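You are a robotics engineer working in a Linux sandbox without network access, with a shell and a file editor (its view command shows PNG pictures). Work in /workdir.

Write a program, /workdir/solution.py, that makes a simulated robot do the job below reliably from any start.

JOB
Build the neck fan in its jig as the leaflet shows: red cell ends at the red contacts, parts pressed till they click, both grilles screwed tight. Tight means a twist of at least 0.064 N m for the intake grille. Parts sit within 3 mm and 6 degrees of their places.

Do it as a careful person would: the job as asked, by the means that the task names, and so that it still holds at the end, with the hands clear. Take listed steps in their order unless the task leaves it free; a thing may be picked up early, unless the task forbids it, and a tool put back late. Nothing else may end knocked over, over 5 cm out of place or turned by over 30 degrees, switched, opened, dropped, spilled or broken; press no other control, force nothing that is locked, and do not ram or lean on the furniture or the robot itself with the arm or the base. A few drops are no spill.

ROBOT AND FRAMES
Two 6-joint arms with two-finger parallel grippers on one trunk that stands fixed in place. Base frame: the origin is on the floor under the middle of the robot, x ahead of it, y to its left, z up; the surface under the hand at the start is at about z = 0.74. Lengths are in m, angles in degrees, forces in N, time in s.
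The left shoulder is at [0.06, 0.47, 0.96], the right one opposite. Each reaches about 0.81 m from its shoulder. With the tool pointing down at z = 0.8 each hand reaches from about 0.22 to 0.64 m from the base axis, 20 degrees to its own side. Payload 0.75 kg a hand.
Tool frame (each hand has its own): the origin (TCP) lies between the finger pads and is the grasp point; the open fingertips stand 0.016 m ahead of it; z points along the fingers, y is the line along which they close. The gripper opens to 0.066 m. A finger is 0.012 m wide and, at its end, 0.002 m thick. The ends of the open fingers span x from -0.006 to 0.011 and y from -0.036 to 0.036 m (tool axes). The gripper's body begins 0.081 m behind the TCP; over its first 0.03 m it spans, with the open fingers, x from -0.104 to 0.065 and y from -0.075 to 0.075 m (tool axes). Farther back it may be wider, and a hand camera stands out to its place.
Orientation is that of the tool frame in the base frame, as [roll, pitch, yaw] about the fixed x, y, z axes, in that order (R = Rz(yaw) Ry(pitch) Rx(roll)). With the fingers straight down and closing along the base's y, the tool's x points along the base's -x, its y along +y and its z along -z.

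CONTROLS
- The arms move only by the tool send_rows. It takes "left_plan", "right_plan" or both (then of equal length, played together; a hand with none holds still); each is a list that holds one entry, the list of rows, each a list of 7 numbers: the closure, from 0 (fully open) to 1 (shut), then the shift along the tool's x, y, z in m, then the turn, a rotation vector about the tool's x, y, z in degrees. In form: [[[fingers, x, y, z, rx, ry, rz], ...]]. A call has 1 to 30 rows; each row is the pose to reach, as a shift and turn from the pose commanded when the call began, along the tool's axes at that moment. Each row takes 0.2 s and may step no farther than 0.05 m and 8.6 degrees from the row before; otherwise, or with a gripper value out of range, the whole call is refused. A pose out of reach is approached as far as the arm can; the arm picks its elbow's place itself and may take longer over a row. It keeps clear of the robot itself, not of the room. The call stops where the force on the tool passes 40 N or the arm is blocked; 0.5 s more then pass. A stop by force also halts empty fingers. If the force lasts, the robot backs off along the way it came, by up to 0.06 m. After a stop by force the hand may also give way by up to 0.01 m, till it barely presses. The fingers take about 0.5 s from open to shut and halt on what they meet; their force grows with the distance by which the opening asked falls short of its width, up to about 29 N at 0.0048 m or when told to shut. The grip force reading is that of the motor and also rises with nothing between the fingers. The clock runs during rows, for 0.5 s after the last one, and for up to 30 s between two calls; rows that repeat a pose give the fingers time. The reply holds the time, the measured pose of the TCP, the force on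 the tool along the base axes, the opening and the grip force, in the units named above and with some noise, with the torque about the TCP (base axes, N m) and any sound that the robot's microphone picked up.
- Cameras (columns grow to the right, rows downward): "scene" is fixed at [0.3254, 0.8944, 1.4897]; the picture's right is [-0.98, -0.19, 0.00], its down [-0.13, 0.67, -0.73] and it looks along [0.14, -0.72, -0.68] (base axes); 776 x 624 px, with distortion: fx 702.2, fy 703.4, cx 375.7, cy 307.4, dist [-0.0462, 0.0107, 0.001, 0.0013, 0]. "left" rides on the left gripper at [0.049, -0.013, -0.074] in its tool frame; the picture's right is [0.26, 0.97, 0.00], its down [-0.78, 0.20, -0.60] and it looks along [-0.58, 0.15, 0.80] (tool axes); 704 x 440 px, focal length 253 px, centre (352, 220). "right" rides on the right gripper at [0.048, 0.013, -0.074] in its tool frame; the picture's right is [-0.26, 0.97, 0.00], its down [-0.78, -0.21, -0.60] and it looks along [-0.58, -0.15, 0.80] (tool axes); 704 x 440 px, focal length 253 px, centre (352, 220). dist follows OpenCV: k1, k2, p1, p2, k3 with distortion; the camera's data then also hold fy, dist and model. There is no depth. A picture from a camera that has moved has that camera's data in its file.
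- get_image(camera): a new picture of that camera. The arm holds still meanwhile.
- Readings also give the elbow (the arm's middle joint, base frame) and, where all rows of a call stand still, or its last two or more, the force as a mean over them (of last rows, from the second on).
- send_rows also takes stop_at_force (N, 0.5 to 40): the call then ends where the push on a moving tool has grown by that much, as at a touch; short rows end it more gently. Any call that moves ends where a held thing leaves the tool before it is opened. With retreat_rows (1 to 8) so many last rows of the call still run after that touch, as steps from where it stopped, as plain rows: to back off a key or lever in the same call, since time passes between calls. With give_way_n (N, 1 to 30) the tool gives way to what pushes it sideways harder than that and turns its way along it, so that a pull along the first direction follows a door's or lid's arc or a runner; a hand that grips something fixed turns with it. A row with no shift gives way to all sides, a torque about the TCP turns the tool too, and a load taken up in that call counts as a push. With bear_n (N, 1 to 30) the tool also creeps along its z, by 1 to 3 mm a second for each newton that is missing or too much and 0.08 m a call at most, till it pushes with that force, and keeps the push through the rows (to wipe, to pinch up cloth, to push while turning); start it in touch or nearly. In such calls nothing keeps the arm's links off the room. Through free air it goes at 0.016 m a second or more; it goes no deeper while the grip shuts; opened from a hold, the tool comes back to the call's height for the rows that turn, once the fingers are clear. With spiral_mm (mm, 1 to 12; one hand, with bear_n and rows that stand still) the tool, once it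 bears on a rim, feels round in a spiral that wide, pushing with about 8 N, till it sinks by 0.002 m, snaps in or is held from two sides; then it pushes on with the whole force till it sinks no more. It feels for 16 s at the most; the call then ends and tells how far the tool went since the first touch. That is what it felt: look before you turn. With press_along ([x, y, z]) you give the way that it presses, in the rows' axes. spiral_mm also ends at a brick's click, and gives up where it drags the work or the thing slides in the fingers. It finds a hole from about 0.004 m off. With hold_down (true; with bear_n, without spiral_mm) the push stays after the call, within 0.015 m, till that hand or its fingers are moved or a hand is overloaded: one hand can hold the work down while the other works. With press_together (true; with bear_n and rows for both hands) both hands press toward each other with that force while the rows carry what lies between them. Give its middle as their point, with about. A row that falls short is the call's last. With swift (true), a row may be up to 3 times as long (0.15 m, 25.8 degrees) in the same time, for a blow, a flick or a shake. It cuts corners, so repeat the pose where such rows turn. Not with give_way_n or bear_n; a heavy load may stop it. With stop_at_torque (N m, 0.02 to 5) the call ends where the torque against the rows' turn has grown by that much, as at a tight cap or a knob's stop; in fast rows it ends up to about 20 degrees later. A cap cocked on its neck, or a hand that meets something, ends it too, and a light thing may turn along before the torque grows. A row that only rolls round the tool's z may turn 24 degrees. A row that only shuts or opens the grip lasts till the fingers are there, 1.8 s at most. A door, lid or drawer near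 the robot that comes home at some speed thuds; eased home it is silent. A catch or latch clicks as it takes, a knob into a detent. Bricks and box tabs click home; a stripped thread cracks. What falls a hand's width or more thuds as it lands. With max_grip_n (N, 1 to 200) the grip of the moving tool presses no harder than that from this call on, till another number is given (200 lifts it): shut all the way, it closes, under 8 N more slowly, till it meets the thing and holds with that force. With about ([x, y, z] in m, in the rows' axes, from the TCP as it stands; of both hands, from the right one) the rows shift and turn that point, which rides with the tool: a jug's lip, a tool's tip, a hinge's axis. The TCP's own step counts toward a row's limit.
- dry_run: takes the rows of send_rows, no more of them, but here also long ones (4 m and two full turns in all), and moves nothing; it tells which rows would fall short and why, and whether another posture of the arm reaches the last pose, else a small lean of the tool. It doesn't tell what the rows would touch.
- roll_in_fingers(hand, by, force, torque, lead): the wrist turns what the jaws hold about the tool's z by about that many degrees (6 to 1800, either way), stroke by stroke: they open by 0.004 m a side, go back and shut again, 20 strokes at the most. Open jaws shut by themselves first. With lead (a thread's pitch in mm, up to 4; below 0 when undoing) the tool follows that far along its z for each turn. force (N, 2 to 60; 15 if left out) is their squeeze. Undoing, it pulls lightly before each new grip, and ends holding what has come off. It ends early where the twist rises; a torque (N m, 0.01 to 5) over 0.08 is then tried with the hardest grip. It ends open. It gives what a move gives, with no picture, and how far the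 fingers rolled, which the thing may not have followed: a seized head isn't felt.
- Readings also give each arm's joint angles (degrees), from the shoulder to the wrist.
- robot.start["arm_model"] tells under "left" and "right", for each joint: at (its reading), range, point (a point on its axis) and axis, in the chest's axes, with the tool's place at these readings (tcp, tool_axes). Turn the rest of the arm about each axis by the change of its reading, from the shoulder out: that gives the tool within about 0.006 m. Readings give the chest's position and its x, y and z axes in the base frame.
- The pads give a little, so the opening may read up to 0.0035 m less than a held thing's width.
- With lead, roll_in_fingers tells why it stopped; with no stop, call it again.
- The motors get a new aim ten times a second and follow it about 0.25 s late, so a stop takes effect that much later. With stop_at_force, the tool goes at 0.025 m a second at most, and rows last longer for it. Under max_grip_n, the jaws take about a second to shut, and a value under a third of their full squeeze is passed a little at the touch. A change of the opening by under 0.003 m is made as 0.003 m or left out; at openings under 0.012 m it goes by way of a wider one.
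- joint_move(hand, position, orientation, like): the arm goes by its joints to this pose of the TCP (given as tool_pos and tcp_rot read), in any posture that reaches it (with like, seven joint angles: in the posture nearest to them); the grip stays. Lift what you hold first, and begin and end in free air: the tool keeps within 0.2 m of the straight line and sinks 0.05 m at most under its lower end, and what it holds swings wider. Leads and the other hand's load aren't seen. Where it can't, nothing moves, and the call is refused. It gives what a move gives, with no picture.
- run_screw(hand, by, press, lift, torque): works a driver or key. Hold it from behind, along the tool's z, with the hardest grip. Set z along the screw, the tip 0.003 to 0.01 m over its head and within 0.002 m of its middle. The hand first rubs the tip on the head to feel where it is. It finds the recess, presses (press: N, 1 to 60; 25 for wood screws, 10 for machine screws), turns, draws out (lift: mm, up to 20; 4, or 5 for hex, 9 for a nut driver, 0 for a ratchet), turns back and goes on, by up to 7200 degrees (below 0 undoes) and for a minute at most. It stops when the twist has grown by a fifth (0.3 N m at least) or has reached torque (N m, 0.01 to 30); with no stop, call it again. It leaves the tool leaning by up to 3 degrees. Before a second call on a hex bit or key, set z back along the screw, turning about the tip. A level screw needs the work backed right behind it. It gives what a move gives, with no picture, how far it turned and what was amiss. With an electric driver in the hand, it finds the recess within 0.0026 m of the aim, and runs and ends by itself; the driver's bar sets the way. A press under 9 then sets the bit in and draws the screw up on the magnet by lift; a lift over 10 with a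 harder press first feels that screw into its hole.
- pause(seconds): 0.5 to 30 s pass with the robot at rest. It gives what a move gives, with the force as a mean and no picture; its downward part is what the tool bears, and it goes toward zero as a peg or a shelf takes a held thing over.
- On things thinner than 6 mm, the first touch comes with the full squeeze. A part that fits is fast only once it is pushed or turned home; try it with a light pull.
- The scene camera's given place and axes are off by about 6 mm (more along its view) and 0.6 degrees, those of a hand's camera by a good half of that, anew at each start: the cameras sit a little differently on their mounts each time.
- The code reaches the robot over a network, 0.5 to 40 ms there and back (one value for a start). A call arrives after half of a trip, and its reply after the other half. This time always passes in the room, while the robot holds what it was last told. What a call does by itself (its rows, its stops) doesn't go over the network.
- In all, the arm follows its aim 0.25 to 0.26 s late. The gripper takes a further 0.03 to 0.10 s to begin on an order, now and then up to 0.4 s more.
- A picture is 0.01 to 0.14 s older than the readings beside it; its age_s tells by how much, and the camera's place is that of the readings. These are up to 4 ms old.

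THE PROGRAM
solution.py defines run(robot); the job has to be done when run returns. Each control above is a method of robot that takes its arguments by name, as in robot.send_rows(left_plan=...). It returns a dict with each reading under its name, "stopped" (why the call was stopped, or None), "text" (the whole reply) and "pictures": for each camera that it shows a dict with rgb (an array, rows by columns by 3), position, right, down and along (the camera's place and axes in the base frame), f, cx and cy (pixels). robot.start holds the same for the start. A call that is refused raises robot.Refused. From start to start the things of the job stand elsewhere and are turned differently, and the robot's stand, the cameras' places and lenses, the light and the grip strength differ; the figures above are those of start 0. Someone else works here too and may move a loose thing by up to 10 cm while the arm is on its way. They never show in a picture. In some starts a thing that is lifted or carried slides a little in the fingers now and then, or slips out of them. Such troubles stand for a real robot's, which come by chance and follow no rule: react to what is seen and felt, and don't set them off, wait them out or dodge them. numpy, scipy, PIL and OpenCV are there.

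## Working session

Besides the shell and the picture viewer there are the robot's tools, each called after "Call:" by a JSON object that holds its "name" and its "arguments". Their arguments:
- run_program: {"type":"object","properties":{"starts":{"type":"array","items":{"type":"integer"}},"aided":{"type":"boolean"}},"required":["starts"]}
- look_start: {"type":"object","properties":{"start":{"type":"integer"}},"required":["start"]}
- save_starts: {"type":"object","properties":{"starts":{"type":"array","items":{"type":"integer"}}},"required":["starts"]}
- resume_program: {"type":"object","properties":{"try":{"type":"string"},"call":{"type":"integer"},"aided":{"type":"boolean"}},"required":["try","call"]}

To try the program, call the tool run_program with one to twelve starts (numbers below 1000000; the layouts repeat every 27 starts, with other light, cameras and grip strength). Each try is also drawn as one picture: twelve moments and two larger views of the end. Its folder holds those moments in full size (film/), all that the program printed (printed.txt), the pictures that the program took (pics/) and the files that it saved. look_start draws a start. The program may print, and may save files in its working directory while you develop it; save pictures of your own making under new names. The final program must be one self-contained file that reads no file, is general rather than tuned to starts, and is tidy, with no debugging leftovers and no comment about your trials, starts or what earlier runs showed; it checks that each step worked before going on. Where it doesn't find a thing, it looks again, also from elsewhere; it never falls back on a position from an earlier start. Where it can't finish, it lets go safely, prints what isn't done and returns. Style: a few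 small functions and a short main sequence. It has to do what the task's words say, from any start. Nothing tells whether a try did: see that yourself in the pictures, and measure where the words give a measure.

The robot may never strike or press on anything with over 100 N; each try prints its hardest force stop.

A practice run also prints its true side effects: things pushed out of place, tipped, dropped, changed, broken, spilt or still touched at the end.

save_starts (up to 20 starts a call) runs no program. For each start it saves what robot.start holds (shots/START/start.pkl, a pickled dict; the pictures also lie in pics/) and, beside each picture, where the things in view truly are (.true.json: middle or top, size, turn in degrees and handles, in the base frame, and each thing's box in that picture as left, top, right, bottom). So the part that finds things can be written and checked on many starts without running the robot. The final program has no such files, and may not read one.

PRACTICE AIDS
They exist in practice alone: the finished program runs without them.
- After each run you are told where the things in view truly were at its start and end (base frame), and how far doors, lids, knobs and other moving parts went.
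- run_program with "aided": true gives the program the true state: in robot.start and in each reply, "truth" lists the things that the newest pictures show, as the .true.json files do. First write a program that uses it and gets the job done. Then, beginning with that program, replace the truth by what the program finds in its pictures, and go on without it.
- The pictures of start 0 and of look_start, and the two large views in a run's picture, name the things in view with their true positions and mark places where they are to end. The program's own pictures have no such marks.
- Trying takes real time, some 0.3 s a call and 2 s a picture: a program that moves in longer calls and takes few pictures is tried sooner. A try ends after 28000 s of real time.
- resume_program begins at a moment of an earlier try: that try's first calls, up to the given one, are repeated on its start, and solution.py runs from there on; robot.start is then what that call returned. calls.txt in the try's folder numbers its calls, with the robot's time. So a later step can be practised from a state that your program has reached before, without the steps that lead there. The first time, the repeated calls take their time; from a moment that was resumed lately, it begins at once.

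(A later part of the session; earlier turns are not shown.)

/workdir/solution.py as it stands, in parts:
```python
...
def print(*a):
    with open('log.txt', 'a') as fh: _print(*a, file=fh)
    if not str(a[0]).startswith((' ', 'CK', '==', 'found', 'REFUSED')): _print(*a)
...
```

```bash
cd /workdir; python dev/final.py; python -m py_compile solution.py && cp solution.py /tmp/solution_058.py && rm -rf /tmp/src_bak8 && cp -r src /tmp/src_bak8; diff /tmp/solution_048.py solution.py | grep '^>' | cut -c1-170; grep -nE "log\(|snap\(|checkpoint|checkviews|#dev|truth|open\(" solution.py; python -c "print([(s,s%27) for s in [192,198,199,200,203,210,211,212,213,214,215,216]])"
```

```text
unused in __radd__ {'zero'}
unused globals set()
undefined set()
1532 lines; longest [(131, 246), (131, 1154), (131, 1292), (132, 290), (132, 475), (132, 634), (134, 268), (134, 1118), (135, 306), (138, 574), (138, 1008), (139, 307)]
>     Each pinch is (x, y, z, yaw, width). Each side is (axis, angle, release, z, depth, yaw, width): a turn by which it can
>     topple, the angle from which it falls back upright, and where it is pinched as it lies so. Rests are its usual poses on
>     the table, spins the turns that make no difference, skews the angles by which the closing fingers may turn it, sway how
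>     far it can pitch and roll when it falls, and holes (x, y, radius) what tells its underside from its top.
>     def __init__(self, shape, period, pinches, sides=(), rests=(np.eye(4),), spins=None, skews=(), sway=(180, 110), holes=()):
>         self.spins, self.holes = turn(2, np.arange(0, 360, period or 15)) if spins is None else spins, holes
>         self.turners = [(shift(z=z) @ turn(axis, -angle) @ hold(0, 0, -depth, yaw + half, tilt), width)
>                         for axis, angle, _, z, depth, yaw, width in sides for half in (0, 180) for tilt in TILTS]
>         if holes or not period:
>             axis, angle, release, *_ = max(self.sides, key=lambda side: abs(pose[2, 1 - side[0]]))
>             leaning, lying, over = (self.on_table(turn(axis, a)) for a in (release, angle, 180))
> def disc(shape, x, z, holes=()):
>     return Kind(shape, 0, [(x, 0, z, 0, width)], [(1, 90, 30, height / 2, 3.3, 0, width)], holes=holes)
> BOARD_SIDES = [(1, 108, 30, 0.75, 3.3, 0, 23), (1, 108, 30, 0.75, 0.5, 0, 23), (0, 112, 30, 0.75, 3.3, 90, 19.1)]
>     'grille': disc(GRILLE, -1.5, 4, [(0, 0, 2.4)]),
>                 [(1, 90, 52, 6.75, 0, 90, 13.5)], skews=(-24, -12, 12, 24), sway=(90, 20), holes=[(-15.4, y, 3.3) for y in (42.5, -42.5)]),
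>     'button': disc(BUTTON, 0, 2, [(0, 0, 2.4)]),
> def holed(view, face, x, y, radius):
>     """Whether a face shows a dark hole at this place."""
>     points = np.dstack([[arc(k * radius, x=x, y=y) for k in (0.42, 1.67)], np.zeros((2, 24))])
> def flipped(views, kind, pose):
>     """Whether the holes in a part's underside show that it is the other way up than this pose of its middle has it."""
>     vote = 0
>     for view in views:
>         facing = unit(view.pose[:3, 3] - pose[:3, 3]) @ pose[:3, 2]
>         seen = fit(view, kind.shape.at(inv(kind.middle)), pose, [4, 4, 1, 1, 1, 2], None, (kind.radius / 6 + 3, 4, 3))[0]
>         face = seen @ turn(0, 180 * (facing < 0)) @ shift(*kind.middle[:3, 3] * [-1, -1, 1])
>         vote += facing if any(holed(view, face, *hole) for hole in kind.holes) else -facing
>     return bool(kind.holes) and vote > 0.2 * pose[2, 2]
> 
> 
> STIFFNESS = np.array([110, 300, 300, 50, 50, 50])  # N m per radian
> class Failure(Exception):
>     """Something that ends the job."""
> 
> 
> class Trouble(Failure):
>     """A step that did not work, and may be tried again."""
>     def push(self, force, moment=(0, 0, 0)):
>         """Adds this force and moment at the fingertips, by asking of each joint what they would bend it."""
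>         poses = self.model(self.q + np.eye(6), self.errors)
>         levers, axes = ((poses - self.tool) @ TIP)[:, :3, 3] * np.degrees(0.001), to_twist(poses @ inv(self.tool))[:, 3:]
>         self.change(np.degrees((levers @ force + axes @ moment) / STIFFNESS), 2 + int(norm(force) / 4))
>         """Takes back what the hand presses with, downward and sideways, so that it does not spring when it comes free."""
>         start = self.tool
>         for _ in range(5):
>             self.rows(np.zeros((3, 6)))
>             force = self.reply[self.side + '_mean force'] - np.array([0, 0, 2])
>             if norm(force) < 5 or norm(self.miss(start)) > 4.5:
>                 break
>             self.push(0.7 * force, self.moment * [0.7, 0.7, 0])
>         """The part to move next and its leg: straight to its place, or by way of free spots on the table."""
>         return (part, leg) if leg else self.way_out(part)
> 
>     def way_out(self, part):
>         """A part and a leg that free a hemmed-in one: a loose neighbour goes to a free spot, or it is pinched higher up."""
>         outline = part.shape.faces[:, 0, :2]
>         loose = [other for other in self.parts if other.pose is not None and not other.fitted and other is not part]
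>         near = [other for other in loose if norm(other.shape.edges.mean(1)[:, None, :2] - outline, axis=2).min() < 25]
>         for each, higher in [(other, 0) for other in near] + [(part, 4.5)]:
>             kind, relief = each.kind, Relief(self.scene(without=each))
>             spots = self.spots(kind, kind.period, relief) @ kind.rests[-1]
>             distance = norm((spots @ kind.middle - part.pose @ part.kind.middle)[:, :2, 3], axis=1)
>             holds = [(shift(z=higher) @ grip, width) for grip, width in kind.holds]
>             leg = cheapest(self.arms, kind, holds, each.pose[None], spots, 1 + np.abs(distance - 150) / 50, relief)[1]
>             if leg:
>                 return each, leg
>         part.lose()
>         raise Trouble('no hand can take it to its place')
>         raise Failure('the jig was not found')
>     distance = max(180, 3 * part.kind.radius)
>     views = shoot(bench, spot, distance)
>     views += shoot(bench, spot, distance, views)
>     pose = pose @ turn(0, 180 * flipped(views, part.kind, pose)) @ inv(part.kind.middle)
>     part.pose = pose if pose[2, 2] < 0.45 else level(pose) @ part.kind.rests[-1]
>     """Gets a hand clear of the work. What it holds goes to a free spot, to be looked over if it may be upside down."""
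>         part, kind, relief = arm.load, arm.load.kind, Relief(bench.scene())
>         if kind.holes:
>             part.lose()
>     elif (arm.tool @ TIP)[2, 3] < HOVER - 12:
> def sight_shell(bench, arm, view, guess=None, least=0):
>     """The shell's pose as this arm sees it from here; the picture has to match at least so well."""
>     frame, quality, _ = fit(view, bench.assembly(), guess, spread, others, (10, 4, 3), 900)
>     if quality < least:
>         raise Failure('the shell no longer lies in the jig')
>     return frame
>             arm.push((0, 0, -3))
>     arm.ease()
>         turned, firm = stroke(arm, apply(shell, axis), angle) if arm.opening < 52 else (0, False)
>         if not firm:
>             arm.ease()
>         shell = sight_shell(bench, arm, arm.view(*arm.photograph()), least=0.45)
>     for each in bench.parts:
>         if each.pose is None and (each is part or each.trail):
>             relocate(bench, each)
>     part, leg = bench.route(part)
>     raise Failure(f'the {part.name} could not be fitted')
>     except Failure as failure:
>         print(f'Stopped: {failure}.')
[(192, 3), (198, 9), (199, 10), (200, 11), (203, 14), (210, 21), (211, 22), (212, 23), (213, 24), (214, 25), (215, 26), (216, 0)]
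```

Call:
{"name": "run_program", "arguments": {"starts": [192,198,199,200,203,210,211,212,213,214,215,218]}}

```text
start 192: the program ran to its end; ended at 2395 s after 1656 calls; force stops 3, the hardest at 40 N; side effects: none; picture: runs/058_start192/film.png
truly, at the start (base frame, m): blower motor middle [0.435, -0.263, 0.745], turned 158.0 degrees; white impeller middle [0.391, -0.175, 0.749], turned -76.0 degrees; purple cell middle [0.374, 0.242, 0.754], turned -89.0 degrees; charge board middle [0.33, -0.105, 0.748], turned -72.0 degrees; socket cover middle [0.571, 0.208, 0.749], turned -93.0 degrees; intake grille middle [0.52, -0.198, 0.745], turned -75.0 degrees; blower motor middle [0.347, -0.231, 0.745], turned -94.0 degrees; white impeller middle [0.458, -0.325, 0.749], turned 17.0 degrees; purple cell middle [0.375, 0.198, 0.754], turned -89.0 degrees; switch board middle [0.372, 0.075, 0.746], turned 128.0 degrees; button cover middle [0.591, 0.342, 0.749], turned -107.0 degrees; intake grille middle [0.555, -0.338, 0.745], turned -82.0 degrees; orange button middle [0.359, 0.117, 0.745], turned -9.0 degrees; neck pad middle [0.655, -0.255, 0.747], turned -100.0 degrees; cell cradle middle [0.375, 0.221, 0.744], turned -89.0 degrees; neck fan shell middle [0.553, 0.02, 0.765], turned -90.0 degrees
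truly, at the end (base frame, m): socket cover middle [0.524, 0.086, 0.767], turned -90.0 degrees; white impeller middle [0.469, -0.046, 0.762], turned 14.0 degrees; switch board middle [0.588, -0.046, 0.769], turned 90.0 degrees; button cover middle [0.524, -0.046, 0.767], turned -90.0 degrees; intake grille middle [0.469, -0.046, 0.781], turned -66.0 degrees; orange button middle [0.588, -0.046, 0.782], turned 3.0 degrees; neck pad middle [0.638, 0.02, 0.769], turned -90.0 degrees; cell cradle middle [0.374, 0.222, 0.744], turned -89.0 degrees
The neck fan is built.

start 198: the program ran to its end; ended at 2185 s after 1533 calls; force stops 0; side effects: none; picture: runs/058_start198/film.png
truly, at the start (base frame, m): blower motor middle [0.37, 0.011, 0.745], turned -179.0 degrees; white impeller middle [0.482, -0.32, 0.749], turned 85.0 degrees; purple cell middle [0.435, 0.363, 0.754], turned -120.0 degrees; charge board middle [0.416, 0.265, 0.748], turned -115.0 degrees; socket cover middle [0.604, 0.26, 0.749], turned -94.0 degrees; intake grille middle [0.55, -0.132, 0.745], turned 172.0 degrees; blower motor middle [0.354, -0.2, 0.745], turned -49.0 degrees; white impeller middle [0.451, -0.126, 0.749], turned 27.0 degrees; purple cell middle [0.413, 0.325, 0.754], turned -120.0 degrees; switch board middle [0.367, -0.103, 0.746], turned -90.0 degrees; button cover middle [0.64, 0.368, 0.749], turned 93.0 degrees; intake grille middle [0.464, -0.216, 0.745], turned -70.0 degrees; orange button middle [0.589, -0.188, 0.745], turned -53.0 degrees; neck pad middle [0.657, -0.21, 0.747], turned 83.0 degrees; neck fan shell middle [0.554, 0.07, 0.765], turned -90.0 degrees; cell cradle middle [0.425, 0.345, 0.744], turned -120.0 degrees
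truly, at the end (base frame, m): white impeller middle [0.47, 0.005, 0.762], turned 71.0 degrees; charge board middle [0.59, 0.136, 0.764], turned 89.0 degrees; socket cover middle [0.525, 0.136, 0.767], turned -90.0 degrees; switch board middle [0.589, 0.004, 0.769], turned 87.0 degrees; button cover middle [0.524, 0.004, 0.767], turned -91.0 degrees; intake grille middle [0.47, 0.005, 0.781], turned -86.0 degrees; orange button middle [0.589, 0.004, 0.782], turned 36.0 degrees; neck pad middle [0.639, 0.069, 0.769], turned -91.0 degrees; cell cradle middle [0.429, 0.348, 0.744], turned -121.0 degrees
motor: it is not where it was
cell: the fingers met something on the way down
The neck fan is built.

start 199: the program ran to its end; ended at 2120 s after 1498 calls; force stops 0; side effects: none; picture: runs/058_start199/film.png
truly, at the start (base frame, m): blower motor middle [0.469, -0.095, 0.745], turned -64.0 degrees; white impeller middle [0.364, -0.245, 0.749], turned -8.0 degrees; purple cell middle [0.412, 0.303, 0.754], turned -78.0 degrees; charge board middle [0.325, 0.114, 0.748], turned -100.0 degrees; socket cover middle [0.569, 0.273, 0.749], turned -93.0 degrees; intake grille middle [0.549, -0.117, 0.745], turned -92.0 degrees; blower motor middle [0.448, -0.324, 0.745], turned -148.0 degrees; white impeller middle [0.332, -0.012, 0.749], turned -96.0 degrees; purple cell middle [0.421, 0.26, 0.754], turned -78.0 degrees; switch board middle [0.352, -0.087, 0.746], turned 33.0 degrees; button cover middle [0.564, 0.461, 0.749], turned 147.0 degrees; intake grille middle [0.528, -0.213, 0.745], turned 159.0 degrees; orange button middle [0.389, -0.187, 0.745], turned -106.0 degrees; neck pad middle [0.65, -0.224, 0.747], turned -112.0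 degrees; neck fan shell middle [0.554, 0.07, 0.765], turned -90.0 degrees; cell cradle middle [0.416, 0.282, 0.744], turned -78.0 degrees
truly, at the end (base frame, m): charge board middle [0.59, 0.136, 0.764], turned 90.0 degrees; socket cover middle [0.525, 0.137, 0.767], turned -90.0 degrees; intake grille middle [0.471, 0.137, 0.781], turned -48.0 degrees; switch board middle [0.589, 0.004, 0.769], turned 92.0 degrees; button cover middle [0.525, 0.005, 0.767], turned -90.0 degrees; intake grille middle [0.47, 0.005, 0.781], turned -172.0 degrees; neck pad middle [0.639, 0.07, 0.769], turned -90.0 degrees; cell cradle middle [0.417, 0.281, 0.744], turned -78.0 degrees
charge board: it is not where it was
pad: the hand would meet the trunk
The neck fan is built.

start 200: the program ran to its end; ended at 2365 s after 1673 calls; force stops 1, the hardest at 40 N; side effects: none; picture: runs/058_start200/film.png
truly, at the start (base frame, m): blower motor middle [0.451, -0.348, 0.745], turned 171.0 degrees; white impeller middle [0.528, -0.122, 0.749], turned -9.0 degrees; purple cell middle [0.419, 0.236, 0.754], turned -107.0 degrees; charge board middle [0.411, -0.147, 0.748], turned 67.0 degrees; socket cover middle [0.635, 0.26, 0.749], turned -95.0 degrees; intake grille middle [0.629, -0.131, 0.745], turned -177.0 degrees; blower motor middle [0.472, -0.29, 0.745], turned 114.0 degrees; white impeller middle [0.435, -0.091, 0.749], turned 12.0 degrees; purple cell middle [0.406, 0.194, 0.754], turned -107.0 degrees; switch board middle [0.558, -0.192, 0.746], turned -79.0 degrees; button cover middle [0.562, 0.421, 0.749], turned -49.0 degrees; intake grille middle [0.646, -0.244, 0.745], turned -1.0 degrees; orange button middle [0.462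, -0.232, 0.745], turned -42.0 degrees; neck pad middle [0.747, -0.239, 0.747], turned 93.0 degrees; cell cradle middle [0.413, 0.216, 0.744], turned -107.0 degrees; neck fan shell middle [0.603, 0.07, 0.765], turned -90.0 degrees
truly, at the end (base frame, m): white impeller middle [0.52, 0.003, 0.762], turned -80.0 degrees; socket cover middle [0.574, 0.135, 0.767], turned -90.0 degrees; intake grille middle [0.52, 0.135, 0.781], turned -179.0 degrees; white impeller middle [0.52, 0.135, 0.762], turned 146.0 degrees; switch board middle [0.639, 0.003, 0.769], turned -90.0 degrees; button cover middle [0.575, 0.003, 0.767], turned -90.0 degrees; intake grille middle [0.52, 0.003, 0.781], turned 14.0 degrees; orange button middle [0.639, 0.003, 0.782], turned 2.0 degrees; neck pad middle [0.689, 0.07, 0.769], turned -90.0 degrees; cell cradle middle [0.412, 0.214, 0.744], turned -107.0 degrees
The neck fan is built.

start 203: the program ran to its end; ended at 2043 s after 1466 calls; force stops 0; side effects: none; picture: runs/058_start203/film.png
truly, at the start (base frame, m): blower motor middle [0.337, 0.059, 0.745], turned 5.0 degrees; white impeller middle [0.529, -0.287, 0.749], turned 101.0 degrees; purple cell middle [0.357, 0.27, 0.754], turned -87.0 degrees; charge board middle [0.512, 0.354, 0.748], turned -53.0 degrees; socket cover middle [0.615, 0.271, 0.749], turned -75.0 degrees; intake grille middle [0.638, -0.122, 0.745], turned -62.0 degrees; blower motor middle [0.383, -0.007, 0.745], turned -89.0 degrees; white impeller middle [0.415, -0.308, 0.749], turned -156.0 degrees; purple cell middle [0.36, 0.226, 0.754], turned -87.0 degrees; switch board middle [0.38, 0.169, 0.746], turned 115.0 degrees; button cover middle [0.703, 0.426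, 0.749], turned -43.0 degrees; intake grille middle [0.491, -0.145, 0.745], turned 100.0 degrees; orange button middle [0.387, -0.086, 0.745], turned 25.0 degrees; neck pad middle [0.644, -0.248, 0.747], turned 59.0 degrees; cell cradle middle [0.358, 0.249, 0.744], turned -87.0 degrees; neck fan shell middle [0.553, 0.07, 0.765], turned -90.0 degrees
truly, at the end (base frame, m): charge board middle [0.59, 0.136, 0.764], turned 90.0 degrees; socket cover middle [0.526, 0.136, 0.767], turned -90.0 degrees; intake grille middle [0.471, 0.137, 0.781], turned -108.0 degrees; white impeller middle [0.471, 0.005, 0.762], turned -83.0 degrees; switch board middle [0.59, 0.004, 0.769], turned 90.0 degrees; button cover middle [0.525, 0.005, 0.767], turned -90.0 degrees; intake grille middle [0.471, 0.005, 0.781], turned 99.0 degrees; orange button middle [0.59, 0.004, 0.782], turned -50.0 degrees; neck pad middle [0.639, 0.07, 0.769], turned -90.0 degrees; cell cradle middle [0.358, 0.25, 0.744], turned -87.0 degrees
The neck fan is built.

start 210: the program ran to its end; ended at 1682 s after 1191 calls; force stops 0; side effects: none; picture: runs/058_start210/film.png
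truly, at the start (base frame, m): blower motor middle [0.477, -0.227, 0.745], turned -79.0 degrees; white impeller middle [0.365, -0.241, 0.749], turned 179.0 degrees; purple cell middle [0.39, 0.298, 0.754], turned -89.0 degrees; charge board middle [0.338, 0.076, 0.748], turned -130.0 degrees; socket cover middle [0.548, 0.266, 0.749], turned -85.0 degrees; intake grille middle [0.518, -0.138, 0.745], turned -57.0 degrees; blower motor middle [0.354, 0.021, 0.745], turned 123.0 degrees; white impeller middle [0.41, -0.141, 0.749], turned -115.0 degrees; purple cell middle [0.391, 0.254, 0.754], turned -89.0 degrees; switch board middle [0.316, 0.161, 0.746], turned -75.0 degrees; button cover middle [0.557, 0.447, 0.749], turned -24.0 degrees; intake grille middle [0.567, -0.242, 0.745], turned -150.0 degrees; orange button middle [0.372, -0.028, 0.745], turned -106.0 degrees; neck pad middle [0.648, -0.182, 0.747], turned 91.0 degrees; cell cradle middle [0.391, 0.277, 0.744], turned -89.0 degrees; neck fan shell middle [0.553, 0.07, 0.765], turned -90.0 degrees
truly, at the end (base frame, m): socket cover middle [0.525, 0.137, 0.767], turned -90.0 degrees; intake grille middle [0.471, 0.137, 0.781], turned -10.0 degrees; white impeller middle [0.471, 0.137, 0.762], turned 138.0 degrees; switch board middle [0.59, 0.004, 0.769], turned 90.0 degrees; button cover middle [0.525, 0.005, 0.767], turned -90.0 degrees; intake grille middle [0.47, 0.005, 0.783], turned -34.0 degrees; orange button middle [0.372, -0.028, 0.745], turned -106.0 degrees; neck pad middle [0.648, -0.182, 0.747], turned 91.0 degrees
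motor: it is not where it was
Stopped: the shell no longer lies in the jig.
Not done: grille, pad, button

start 211: the program crashed; ended at 843 s after 531 calls; force stops 0; side effects: neck shell was pushed out of place; picture: runs/058_start211/film.png
truly, at the start (base frame, m): blower motor middle [0.433, 0.111, 0.745], turned 93.0 degrees; white impeller middle [0.516, -0.15, 0.749], turned -147.0 degrees; purple cell middle [0.432, 0.337, 0.754], turned -62.0 degrees; charge board middle [0.384, -0.017, 0.748], turned 8.0 degrees; socket cover middle [0.62, 0.31, 0.749], turned -90.0 degrees; intake grille middle [0.598, -0.1, 0.745], turned 172.0 degrees; blower motor middle [0.464, -0.046, 0.745], turned -80.0 degrees; white impeller middle [0.6, -0.032, 0.749], turned 86.0 degrees; purple cell middle [0.452, 0.298, 0.754], turned -62.0 degrees; switch board middle [0.426, -0.108, 0.746], turned 12.0 degrees; button cover middle [0.689, 0.447, 0.749], turned -152.0 degrees; intake grille middle [0.601, -0.303, 0.745], turned -173.0 degrees; orange button middle [0.399, 0.07, 0.745], turned 152.0 degrees; neck pad middle [0.69, -0.117, 0.747], turned -85.0 degrees; cell cradle middle [0.442, 0.319, 0.744], turned -62.0 degrees; neck fan shell middle [0.603, 0.12, 0.765], turned -90.0 degrees
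truly, at the end (base frame, m): white impeller middle [0.379, 0.378, 0.774], turned 177.0 degrees; purple cell middle [0.43, 0.339, 0.754], turned -62.0 degrees; charge board middle [0.384, -0.017, 0.748], turned 8.0 degrees; socket cover middle [0.62, 0.309, 0.749], turned -90.0 degrees; intake grille middle [0.598, -0.1, 0.745], turned 172.0 degrees; white impeller middle [0.487, 0.451, 0.759], turned -29.0 degrees; purple cell middle [0.452, 0.298, 0.754], turned -62.0 degrees; switch board middle [0.426, -0.108, 0.746], turned 12.0 degrees; button cover middle [0.689, 0.447, 0.749], turned -152.0 degrees; intake grille middle [0.601, -0.303, 0.745], turned -173.0 degrees; neck pad middle [0.69, -0.117, 0.747], turned -85.0 degrees; neck fan shell middle [0.48, 0.347, 0.778], turned -146.0 degrees; cell cradle middle [0.442, 0.319, 0.744], turned -62.0 degrees
cell: it is not where it was
cell: it was not found
Traceback (most recent call last):
  File "solution.py", line 1527, in run
    install(bench, part)
    ~~~~~~~^^^^^^^^^^^^^
  File "solution.py", line 1500, in install
    advance(bench, part)
    ~~~~~~~^^^^^^^^^^^^^
  File "solution.py", line 1483, in advance
    relocate(bench, each)
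    ~~~~~~~~^^^^^^^^^^^^^
  File "solution.py", line 1170, in relocate
    for score, found in hunt(bench, part):
                        ~~~~^^^^^^^^^^^^^
  File "solution.py", line 1160, in hunt
    score, pose = make_out(bench, part, views, field)
                  ~~~~~~~~^^^^^^^^^^^^^^^^^^^^^^^^^^^
  File "solution.py", line 1132, in make_out
    pose, quality, _ = fit(view, shape, pose, [1.5, 1.5, 1.5, 4, 4, 4], scene, (6, 3), 200)
                       ~~~^^^^^^^^^^^^^^^^^^^^^^^^^^^^^^^^^^^^^^^^^^^^^^^^^^^^^^^^^^^^^^^^^
  File "solution.py", line 433, in fit
    own, uv, normal, contrast = visible_edges(view, shape, origin @ move, others, count)
                                ~~~~~~~~~~~~~^^^^^^^^^^^^^^^^^^^^^^^^^^^^^^^^^^^^^^^^^^^
  File "solution.py", line 386, in visible_edges
    marks = np.arange(0, total[-1], max(1.0, total[-1] / count))
                         ~~~~~^^^^
IndexError: index -1 is out of bounds for axis 0 with size 0

start 212: the program ran to its end; ended at 1860 s after 1299 calls; force stops 0; side effects: none; picture: runs/058_start212/film.png
truly, at the start (base frame, m): blower motor middle [0.322, 0.142, 0.745], turned 70.0 degrees; white impeller middle [0.36, -0.058, 0.749], turned 9.0 degrees; purple cell middle [0.36, 0.411, 0.754], turned -83.0 degrees; charge board middle [0.294, 0.303, 0.748], turned 28.0 degrees; socket cover middle [0.55, 0.393, 0.749], turned -68.0 degrees; intake grille middle [0.455, -0.023, 0.745], turned 37.0 degrees; blower motor middle [0.289, 0.239, 0.745], turned -159.0 degrees; white impeller middle [0.409, -0.155, 0.749], turned -36.0 degrees; purple cell middle [0.365, 0.367, 0.754], turned -83.0 degrees; switch board middle [0.547, 0.019, 0.746], turned -70.0 degrees; button cover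 middle [0.566, 0.574, 0.749], turned 119.0 degrees; intake grille middle [0.573, -0.037, 0.745], turned 3.0 degrees; orange button middle [0.302, -0.045, 0.745], turned 78.0 degrees; neck pad middle [0.679, -0.111, 0.747], turned 75.0 degrees; cell cradle middle [0.362, 0.39, 0.744], turned -83.0 degrees; neck fan shell middle [0.504, 0.17, 0.765], turned -90.0 degrees
truly, at the end (base frame, m): charge board middle [0.539, 0.236, 0.764], turned 91.0 degrees; socket cover middle [0.474, 0.236, 0.767], turned -90.0 degrees; intake grille middle [0.42, 0.236, 0.781], turned -97.0 degrees; switch board middle [0.539, 0.104, 0.769], turned 90.0 degrees; button cover middle [0.474, 0.104, 0.767], turned -90.0 degrees; intake grille middle [0.42, 0.104, 0.781], turned 19.0 degrees; orange button middle [0.539, 0.104, 0.782], turned 106.0 degrees; neck pad middle [0.589, 0.17, 0.769], turned -90.0 degrees; cell cradle middle [0.362, 0.39, 0.744], turned -83.0 degrees; neck fan shell middle [0.503, 0.17, 0.765], turned -90.0 degrees
impeller: it is not where it was
The neck fan is built.

start 213: the program ran to its end; ended at 2381 s after 1588 calls; force stops 0; side effects: none; picture: runs/058_start213/film.png
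truly, at the start (base frame, m): blower motor middle [0.331, -0.092, 0.745], turned -54.0 degrees; white impeller middle [0.539, -0.297, 0.749], turned -48.0 degrees; purple cell middle [0.363, 0.326, 0.754], turned -60.0 degrees; charge board middle [0.321, 0.214, 0.748], turned -65.0 degrees; socket cover middle [0.537, 0.32, 0.749], turned -89.0 degrees; intake grille middle [0.539, -0.088, 0.745], turned 91.0 degrees; blower motor middle [0.403, -0.264, 0.745], turned 0.0 degrees; white impeller middle [0.327, -0.021, 0.749], turned 176.0 degrees; purple cell middle [0.385, 0.288, 0.754], turned -60.0 degrees; switch board middle [0.288, 0.339, 0.746], turned 43.0 degrees; button cover middle [0.501, 0.514, 0.749], turned 152.0 degrees; intake grille middle [0.51, -0.195, 0.745], turned -99.0 degrees; orange button middle [0.485, -0.114, 0.745], turned -99.0 degrees; neck pad middle [0.649, -0.163, 0.747], turned 116.0 degrees; cell cradle middle [0.373, 0.308, 0.744], turned -60.0 degrees; neck fan shell middle [0.503, 0.12, 0.765], turned -90.0 degrees
truly, at the end (base frame, m): white impeller middle [0.421, 0.053, 0.762], turned 13.0 degrees; socket cover middle [0.475, 0.185, 0.767], turned -90.0 degrees; intake grille middle [0.42, 0.185, 0.781], turned 167.0 degrees; button cover middle [0.475, 0.053, 0.767], turned -90.0 degrees; intake grille middle [0.421, 0.053, 0.781], turned -85.0 degrees; orange button middle [0.54, 0.053, 0.782], turned 83.0 degrees; neck pad middle [0.589, 0.12, 0.769], turned -90.0 degrees; cell cradle middle [0.374, 0.307, 0.744], turned -60.0 degrees; neck fan shell middle [0.504, 0.119, 0.765], turned -90.0 degrees
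motor: it is not where it was
motor: it is not where it was
grille: it slipped out of the fingers
pad: the arm found no way
The neck fan is built.

start 214: the program ran to its end; ended at 2140 s after 1430 calls; force stops 0; side effects: none; picture: runs/058_start214/film.png
truly, at the start (base frame, m): blower motor middle [0.327, -0.071, 0.745], turned 172.0 degrees; white impeller middle [0.282, -0.299, 0.749], turned -92.0 degrees; purple cell middle [0.309, 0.135, 0.754], turned -63.0 degrees; charge board middle [0.296, 0.019, 0.748], turned 159.0 degrees; socket cover middle [0.577, 0.159, 0.749], turned -167.0 degrees; intake grille middle [0.435, -0.254, 0.745], turned 117.0 degrees; blower motor middle [0.318, -0.144, 0.745], turned 151.0 degrees; white impeller middle [0.408, -0.435, 0.749], turned 73.0 degrees; purple cell middle [0.329, 0.096, 0.754], turned -63.0 degrees; switch board middle [0.41, 0.185, 0.746], turned -88.0 degrees; button cover middle [0.523, 0.319, 0.749], turned 95.0 degrees; intake grille middle [0.425, -0.348, 0.745], turned -140.0 degrees; orange button middle [0.442, 0.107, 0.745], turned -45.0 degrees; neck pad middle [0.59, -0.362, 0.747], turned -101.0 degrees; cell cradle middle [0.319, 0.117, 0.744], turned -63.0 degrees; neck fan shell middle [0.503, -0.08, 0.765], turned -90.0 degrees
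truly, at the end (base frame, m): socket cover middle [0.474, -0.014, 0.767], turned -90.0 degrees; intake grille middle [0.419, -0.014, 0.781], turned 118.0 degrees; white impeller middle [0.42, -0.146, 0.762], turned 118.0 degrees; button cover middle [0.475, -0.146, 0.767], turned -90.0 degrees; intake grille middle [0.42, -0.146, 0.781], turned -124.0 degrees; orange button middle [0.539, -0.145, 0.782], turned -31.0 degrees; neck pad middle [0.588, -0.079, 0.769], turned -90.0 degrees; cell cradle middle [0.319, 0.114, 0.744], turned -65.0 degrees; neck fan shell middle [0.503, -0.08, 0.765], turned -90.0 degrees
button cover: it is not where it was
pad: it slipped out of the fingers
pad: it slipped out of the fingers
The neck fan is built.

start 215: the program ran to its end; ended at 2002 s after 1376 calls; force stops 0; side effects: none; picture: runs/058_start215/film.png
truly, at the start (base frame, m): blower motor middle [0.333, 0.076, 0.745], turned -85.0 degrees; white impeller middle [0.446, -0.11, 0.749], turned 104.0 degrees; purple cell middle [0.304, 0.302, 0.754], turned -82.0 degrees; charge board middle [0.33, 0.118, 0.748], turned 66.0 degrees; socket cover middle [0.334, 0.447, 0.749], turned -179.0 degrees; intake grille middle [0.458, -0.201, 0.745], turned 89.0 degrees; blower motor middle [0.376, -0.104, 0.745], turned -7.0 degrees; white impeller middle [0.373, -0.283, 0.749], turned -121.0 degrees; purple cell middle [0.31, 0.259, 0.754], turned -82.0 degrees; switch board middle [0.357, 0.0, 0.746], turned 124.0 degrees; button cover middle [0.559, 0.388, 0.749], turned -20.0 degrees; intake grille middle [0.477, -0.269, 0.745], turned 100.0 degrees; orange button middle [0.343, -0.198, 0.745], turned -3.0 degrees; neck pad middle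 [0.613, -0.16, 0.747], turned -104.0 degrees; cell cradle middle [0.307, 0.282, 0.744], turned -82.0 degrees; neck fan shell middle [0.504, 0.07, 0.765], turned -90.0 degrees
truly, at the end (base frame, m): white impeller middle [0.42, 0.136, 0.762], turned 102.0 degrees; charge board middle [0.539, 0.137, 0.764], turned 90.0 degrees; socket cover middle [0.474, 0.136, 0.767], turned -90.0 degrees; intake grille middle [0.42, 0.136, 0.781], turned 120.0 degrees; white impeller middle [0.42, 0.004, 0.762], turned -13.0 degrees; button cover middle [0.475, 0.004, 0.767], turned -90.0 degrees; intake grille middle [0.42, 0.004, 0.781], turned 144.0 degrees; orange button middle [0.539, 0.005, 0.782], turned 178.0 degrees; neck pad middle [0.589, 0.071, 0.769], turned -90.0 degrees; cell cradle middle [0.306, 0.282, 0.744], turned -82.0 degrees; neck fan shell middle [0.504, 0.071, 0.765], turned -90.0 degrees
The neck fan is built.

start 218: the program ran to its end; ended at 2005 s after 1349 calls; force stops 0; side effects: none; picture: runs/058_start218/film.png
truly, at the start (base frame, m): blower motor middle [0.502, -0.107, 0.745], turned 146.0 degrees; white impeller middle [0.324, -0.132, 0.749], turned 173.0 degrees; purple cell middle [0.31, 0.344, 0.754], turned -92.0 degrees; charge board middle [0.361, 0.248, 0.748], turned -135.0 degrees; socket cover middle [0.505, 0.26, 0.749], turned -90.0 degrees; intake grille middle [0.488, -0.166, 0.745], turned -92.0 degrees; blower motor middle [0.302, -0.211, 0.745], turned -140.0 degrees; white impeller middle [0.411, -0.204, 0.749], turned 155.0 degrees; purple cell middle [0.308, 0.3, 0.754], turned -92.0 degrees; switch board middle [0.252, -0.275, 0.746], turned -100.0 degrees; button cover middle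 [0.453, 0.423, 0.749], turned -118.0 degrees; intake grille middle [0.337, -0.318, 0.745], turned -15.0 degrees; orange button middle [0.281, -0.018, 0.745], turned 13.0 degrees; neck pad middle [0.577, -0.243, 0.747], turned -102.0 degrees; neck fan shell middle [0.453, 0.07, 0.765], turned -90.0 degrees; cell cradle middle [0.309, 0.323, 0.744], turned -92.0 degrees
truly, at the end (base frame, m): socket cover middle [0.425, 0.135, 0.767], turned -90.0 degrees; intake grille middle [0.37, 0.135, 0.781], turned -106.0 degrees; white impeller middle [0.371, 0.003, 0.762], turned 109.0 degrees; switch board middle [0.49, 0.003, 0.769], turned -90.0 degrees; button cover middle [0.425, 0.003, 0.767], turned -90.0 degrees; intake grille middle [0.371, 0.003, 0.781], turned -31.0 degrees; orange button middle [0.49, 0.003, 0.782], turned 74.0 degrees; neck pad middle [0.539, 0.069, 0.769], turned -90.0 degrees; neck fan shell middle [0.454, 0.069, 0.765], turned -90.0 degrees
The neck fan is built.
```

View /workdir/runs/058_start211/film.png

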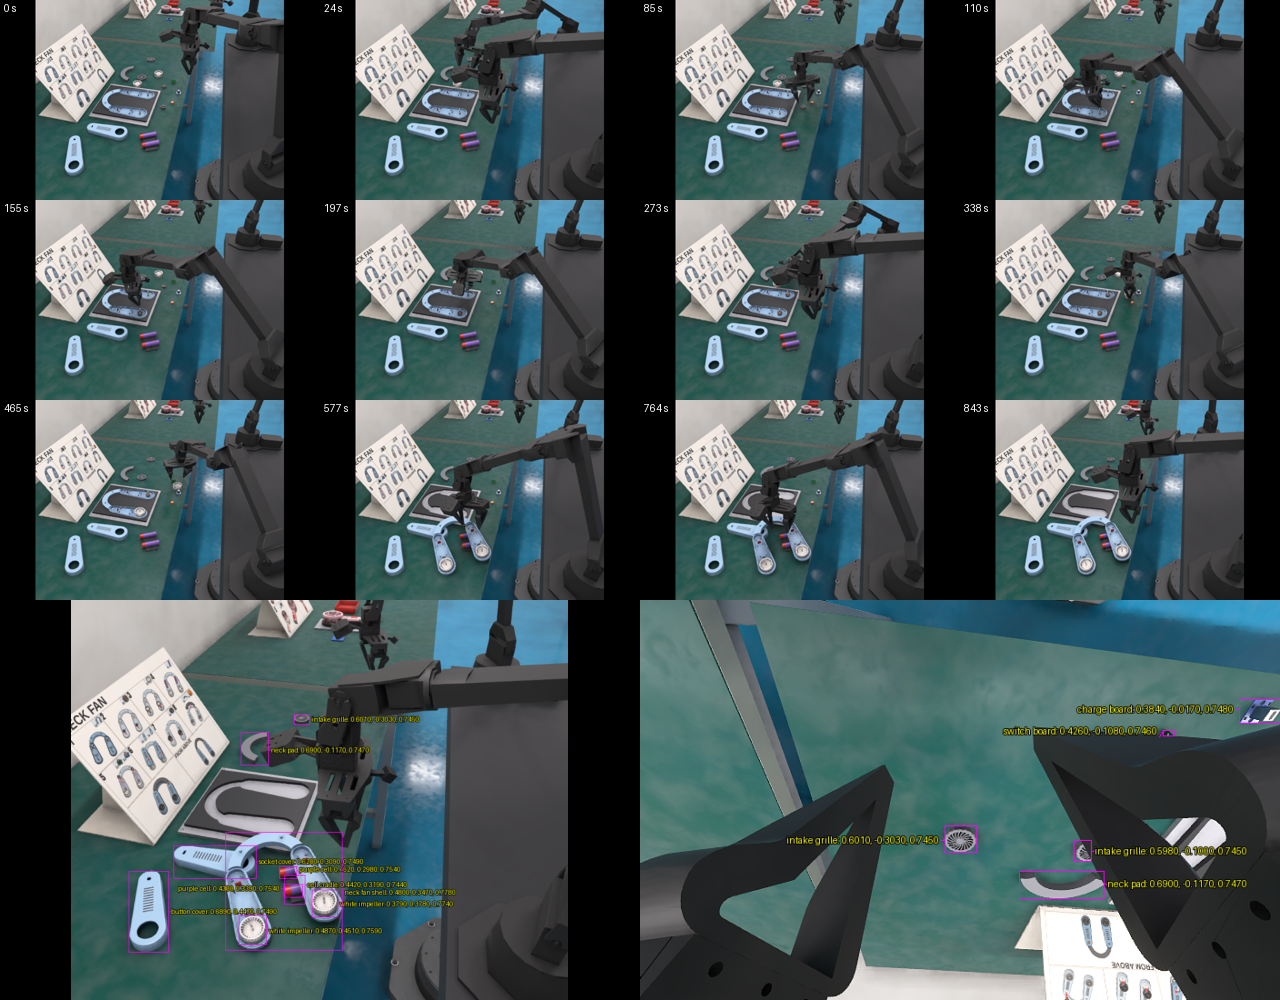

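```bash
cd /workdir; ls runs/058_start211; ls runs/058_start211/pics/*.png | sed 's/.*\///' | sort -n | tr '\n' ' '; echo; head -3 runs/058_start211/calls.txt | cut -c1-400; cat dev/rp.py; ls runs/058_start210/pics/*.png | sed 's/.*\///' | sort -n | tail -8
```

```text
calls.txt
film
film.png
pics
printed.txt
solution.py
000_left.png 000_right.png 000_scene.png 003_left.png 005_left.png 008_left.png 011_left.png 014_left.png 017_left.png 018_right.png 023_right.png 027_right.png 030_right.png 034_right.png 036_right.png 038_right.png 041_right.png 043_right.png 045_right.png 049_left.png 051_left.png 053_left.png 055_left.png 057_left.png 060_left.png 064_left.png 072_left.png 087_left.png 094_left.png 101_left.png 142_left.png 150_left.png 170_left.png 188_left.png 198_left.png 234_right.png 243_right.png 254_right.png 283_left.png 292_left.png 306_left.png 317_left.png 353_right.png 361_right.png 372_right.png 395_left.png 405_left.png 418_left.png 428_left.png 467_left.png 470_left.png 472_left.png 476_left.png 481_left.png 483_left.png 485_left.png 489_left.png 494_left.png 498_left.png 502_left.png 504_left.png 508_left.png 511_left.png 515_left.png 519_left.png 524_left.png 528_left.png 533_right.png 535_right.png 538_right.png 540_right.png 543_left.png 545_left.png 549_left.png 554_left.png 558_left.png 562_left.png 564_left.png 566_left.png 568_left.png 571_left.png 573_left.png 577_right.png 579_right.png 581_right.png 
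1 1.5 s joint_move
2 3.1 s joint_move
3 3.1 s get_image
import sys,re
d,a,b=sys.argv[1],int(sys.argv[2]),int(sys.argv[3]); side=sys.argv[4] if len(sys.argv)>4 else 'left'
for l in open(f'/workdir/runs/{d}/replies.txt'):
    n=int(l.split()[0][1:])
    if a<=n<=b:
        P=[p.strip() for p in l.split('|')]
        keep=[P[0][:90]]+[p.replace(side+'_','').replace('tool_pos: ','').replace('tcp_rot: ','').replace('gripper_width','w').replace('finger_force','g').replace('joint angles','q').replace('force','f').replace('moment','m') for p in P[1:] if p and not p.startswith(('chest','left joints','right joints','stops so','pictures',{'left':'right_','right':'left_'}[side],side+'_elbow',side+'_mean'))]
        print(' '.join(keep)[:330])
1086_right.png
1094_right.png
1109_right.png
1118_right.png
1149_right.png
1184_right.png
1211_right.png
1242_right.png
```

```bash
cd /workdir; ls; wc -l src/*.py solution.py; ls runs | tail -30
```

```text
__pycache__
dev
pics
runs
shots
solution.py
src
start0
tab.py
v
   151 src/a_geo.py
   181 src/b_models.py
   306 src/c_vision.py
   202 src/d_arm.py
   178 src/e_bench.py
   186 src/f_survey.py
   364 src/g_work.py
  1532 solution.py
  3100 total
051_start164
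052_start164
053_start164
054_start117
054_start134
054_start164
054_start183
054_start184
054_start185
054_start186
054_start187
054_start188
054_start189
054_start190
054_start191
055_start183
056_start164
057_start164
058_start192
058_start198
058_start199
058_start200
058_start203
058_start210
058_start211
058_start212
058_start213
058_start214
058_start215
058_start218
```

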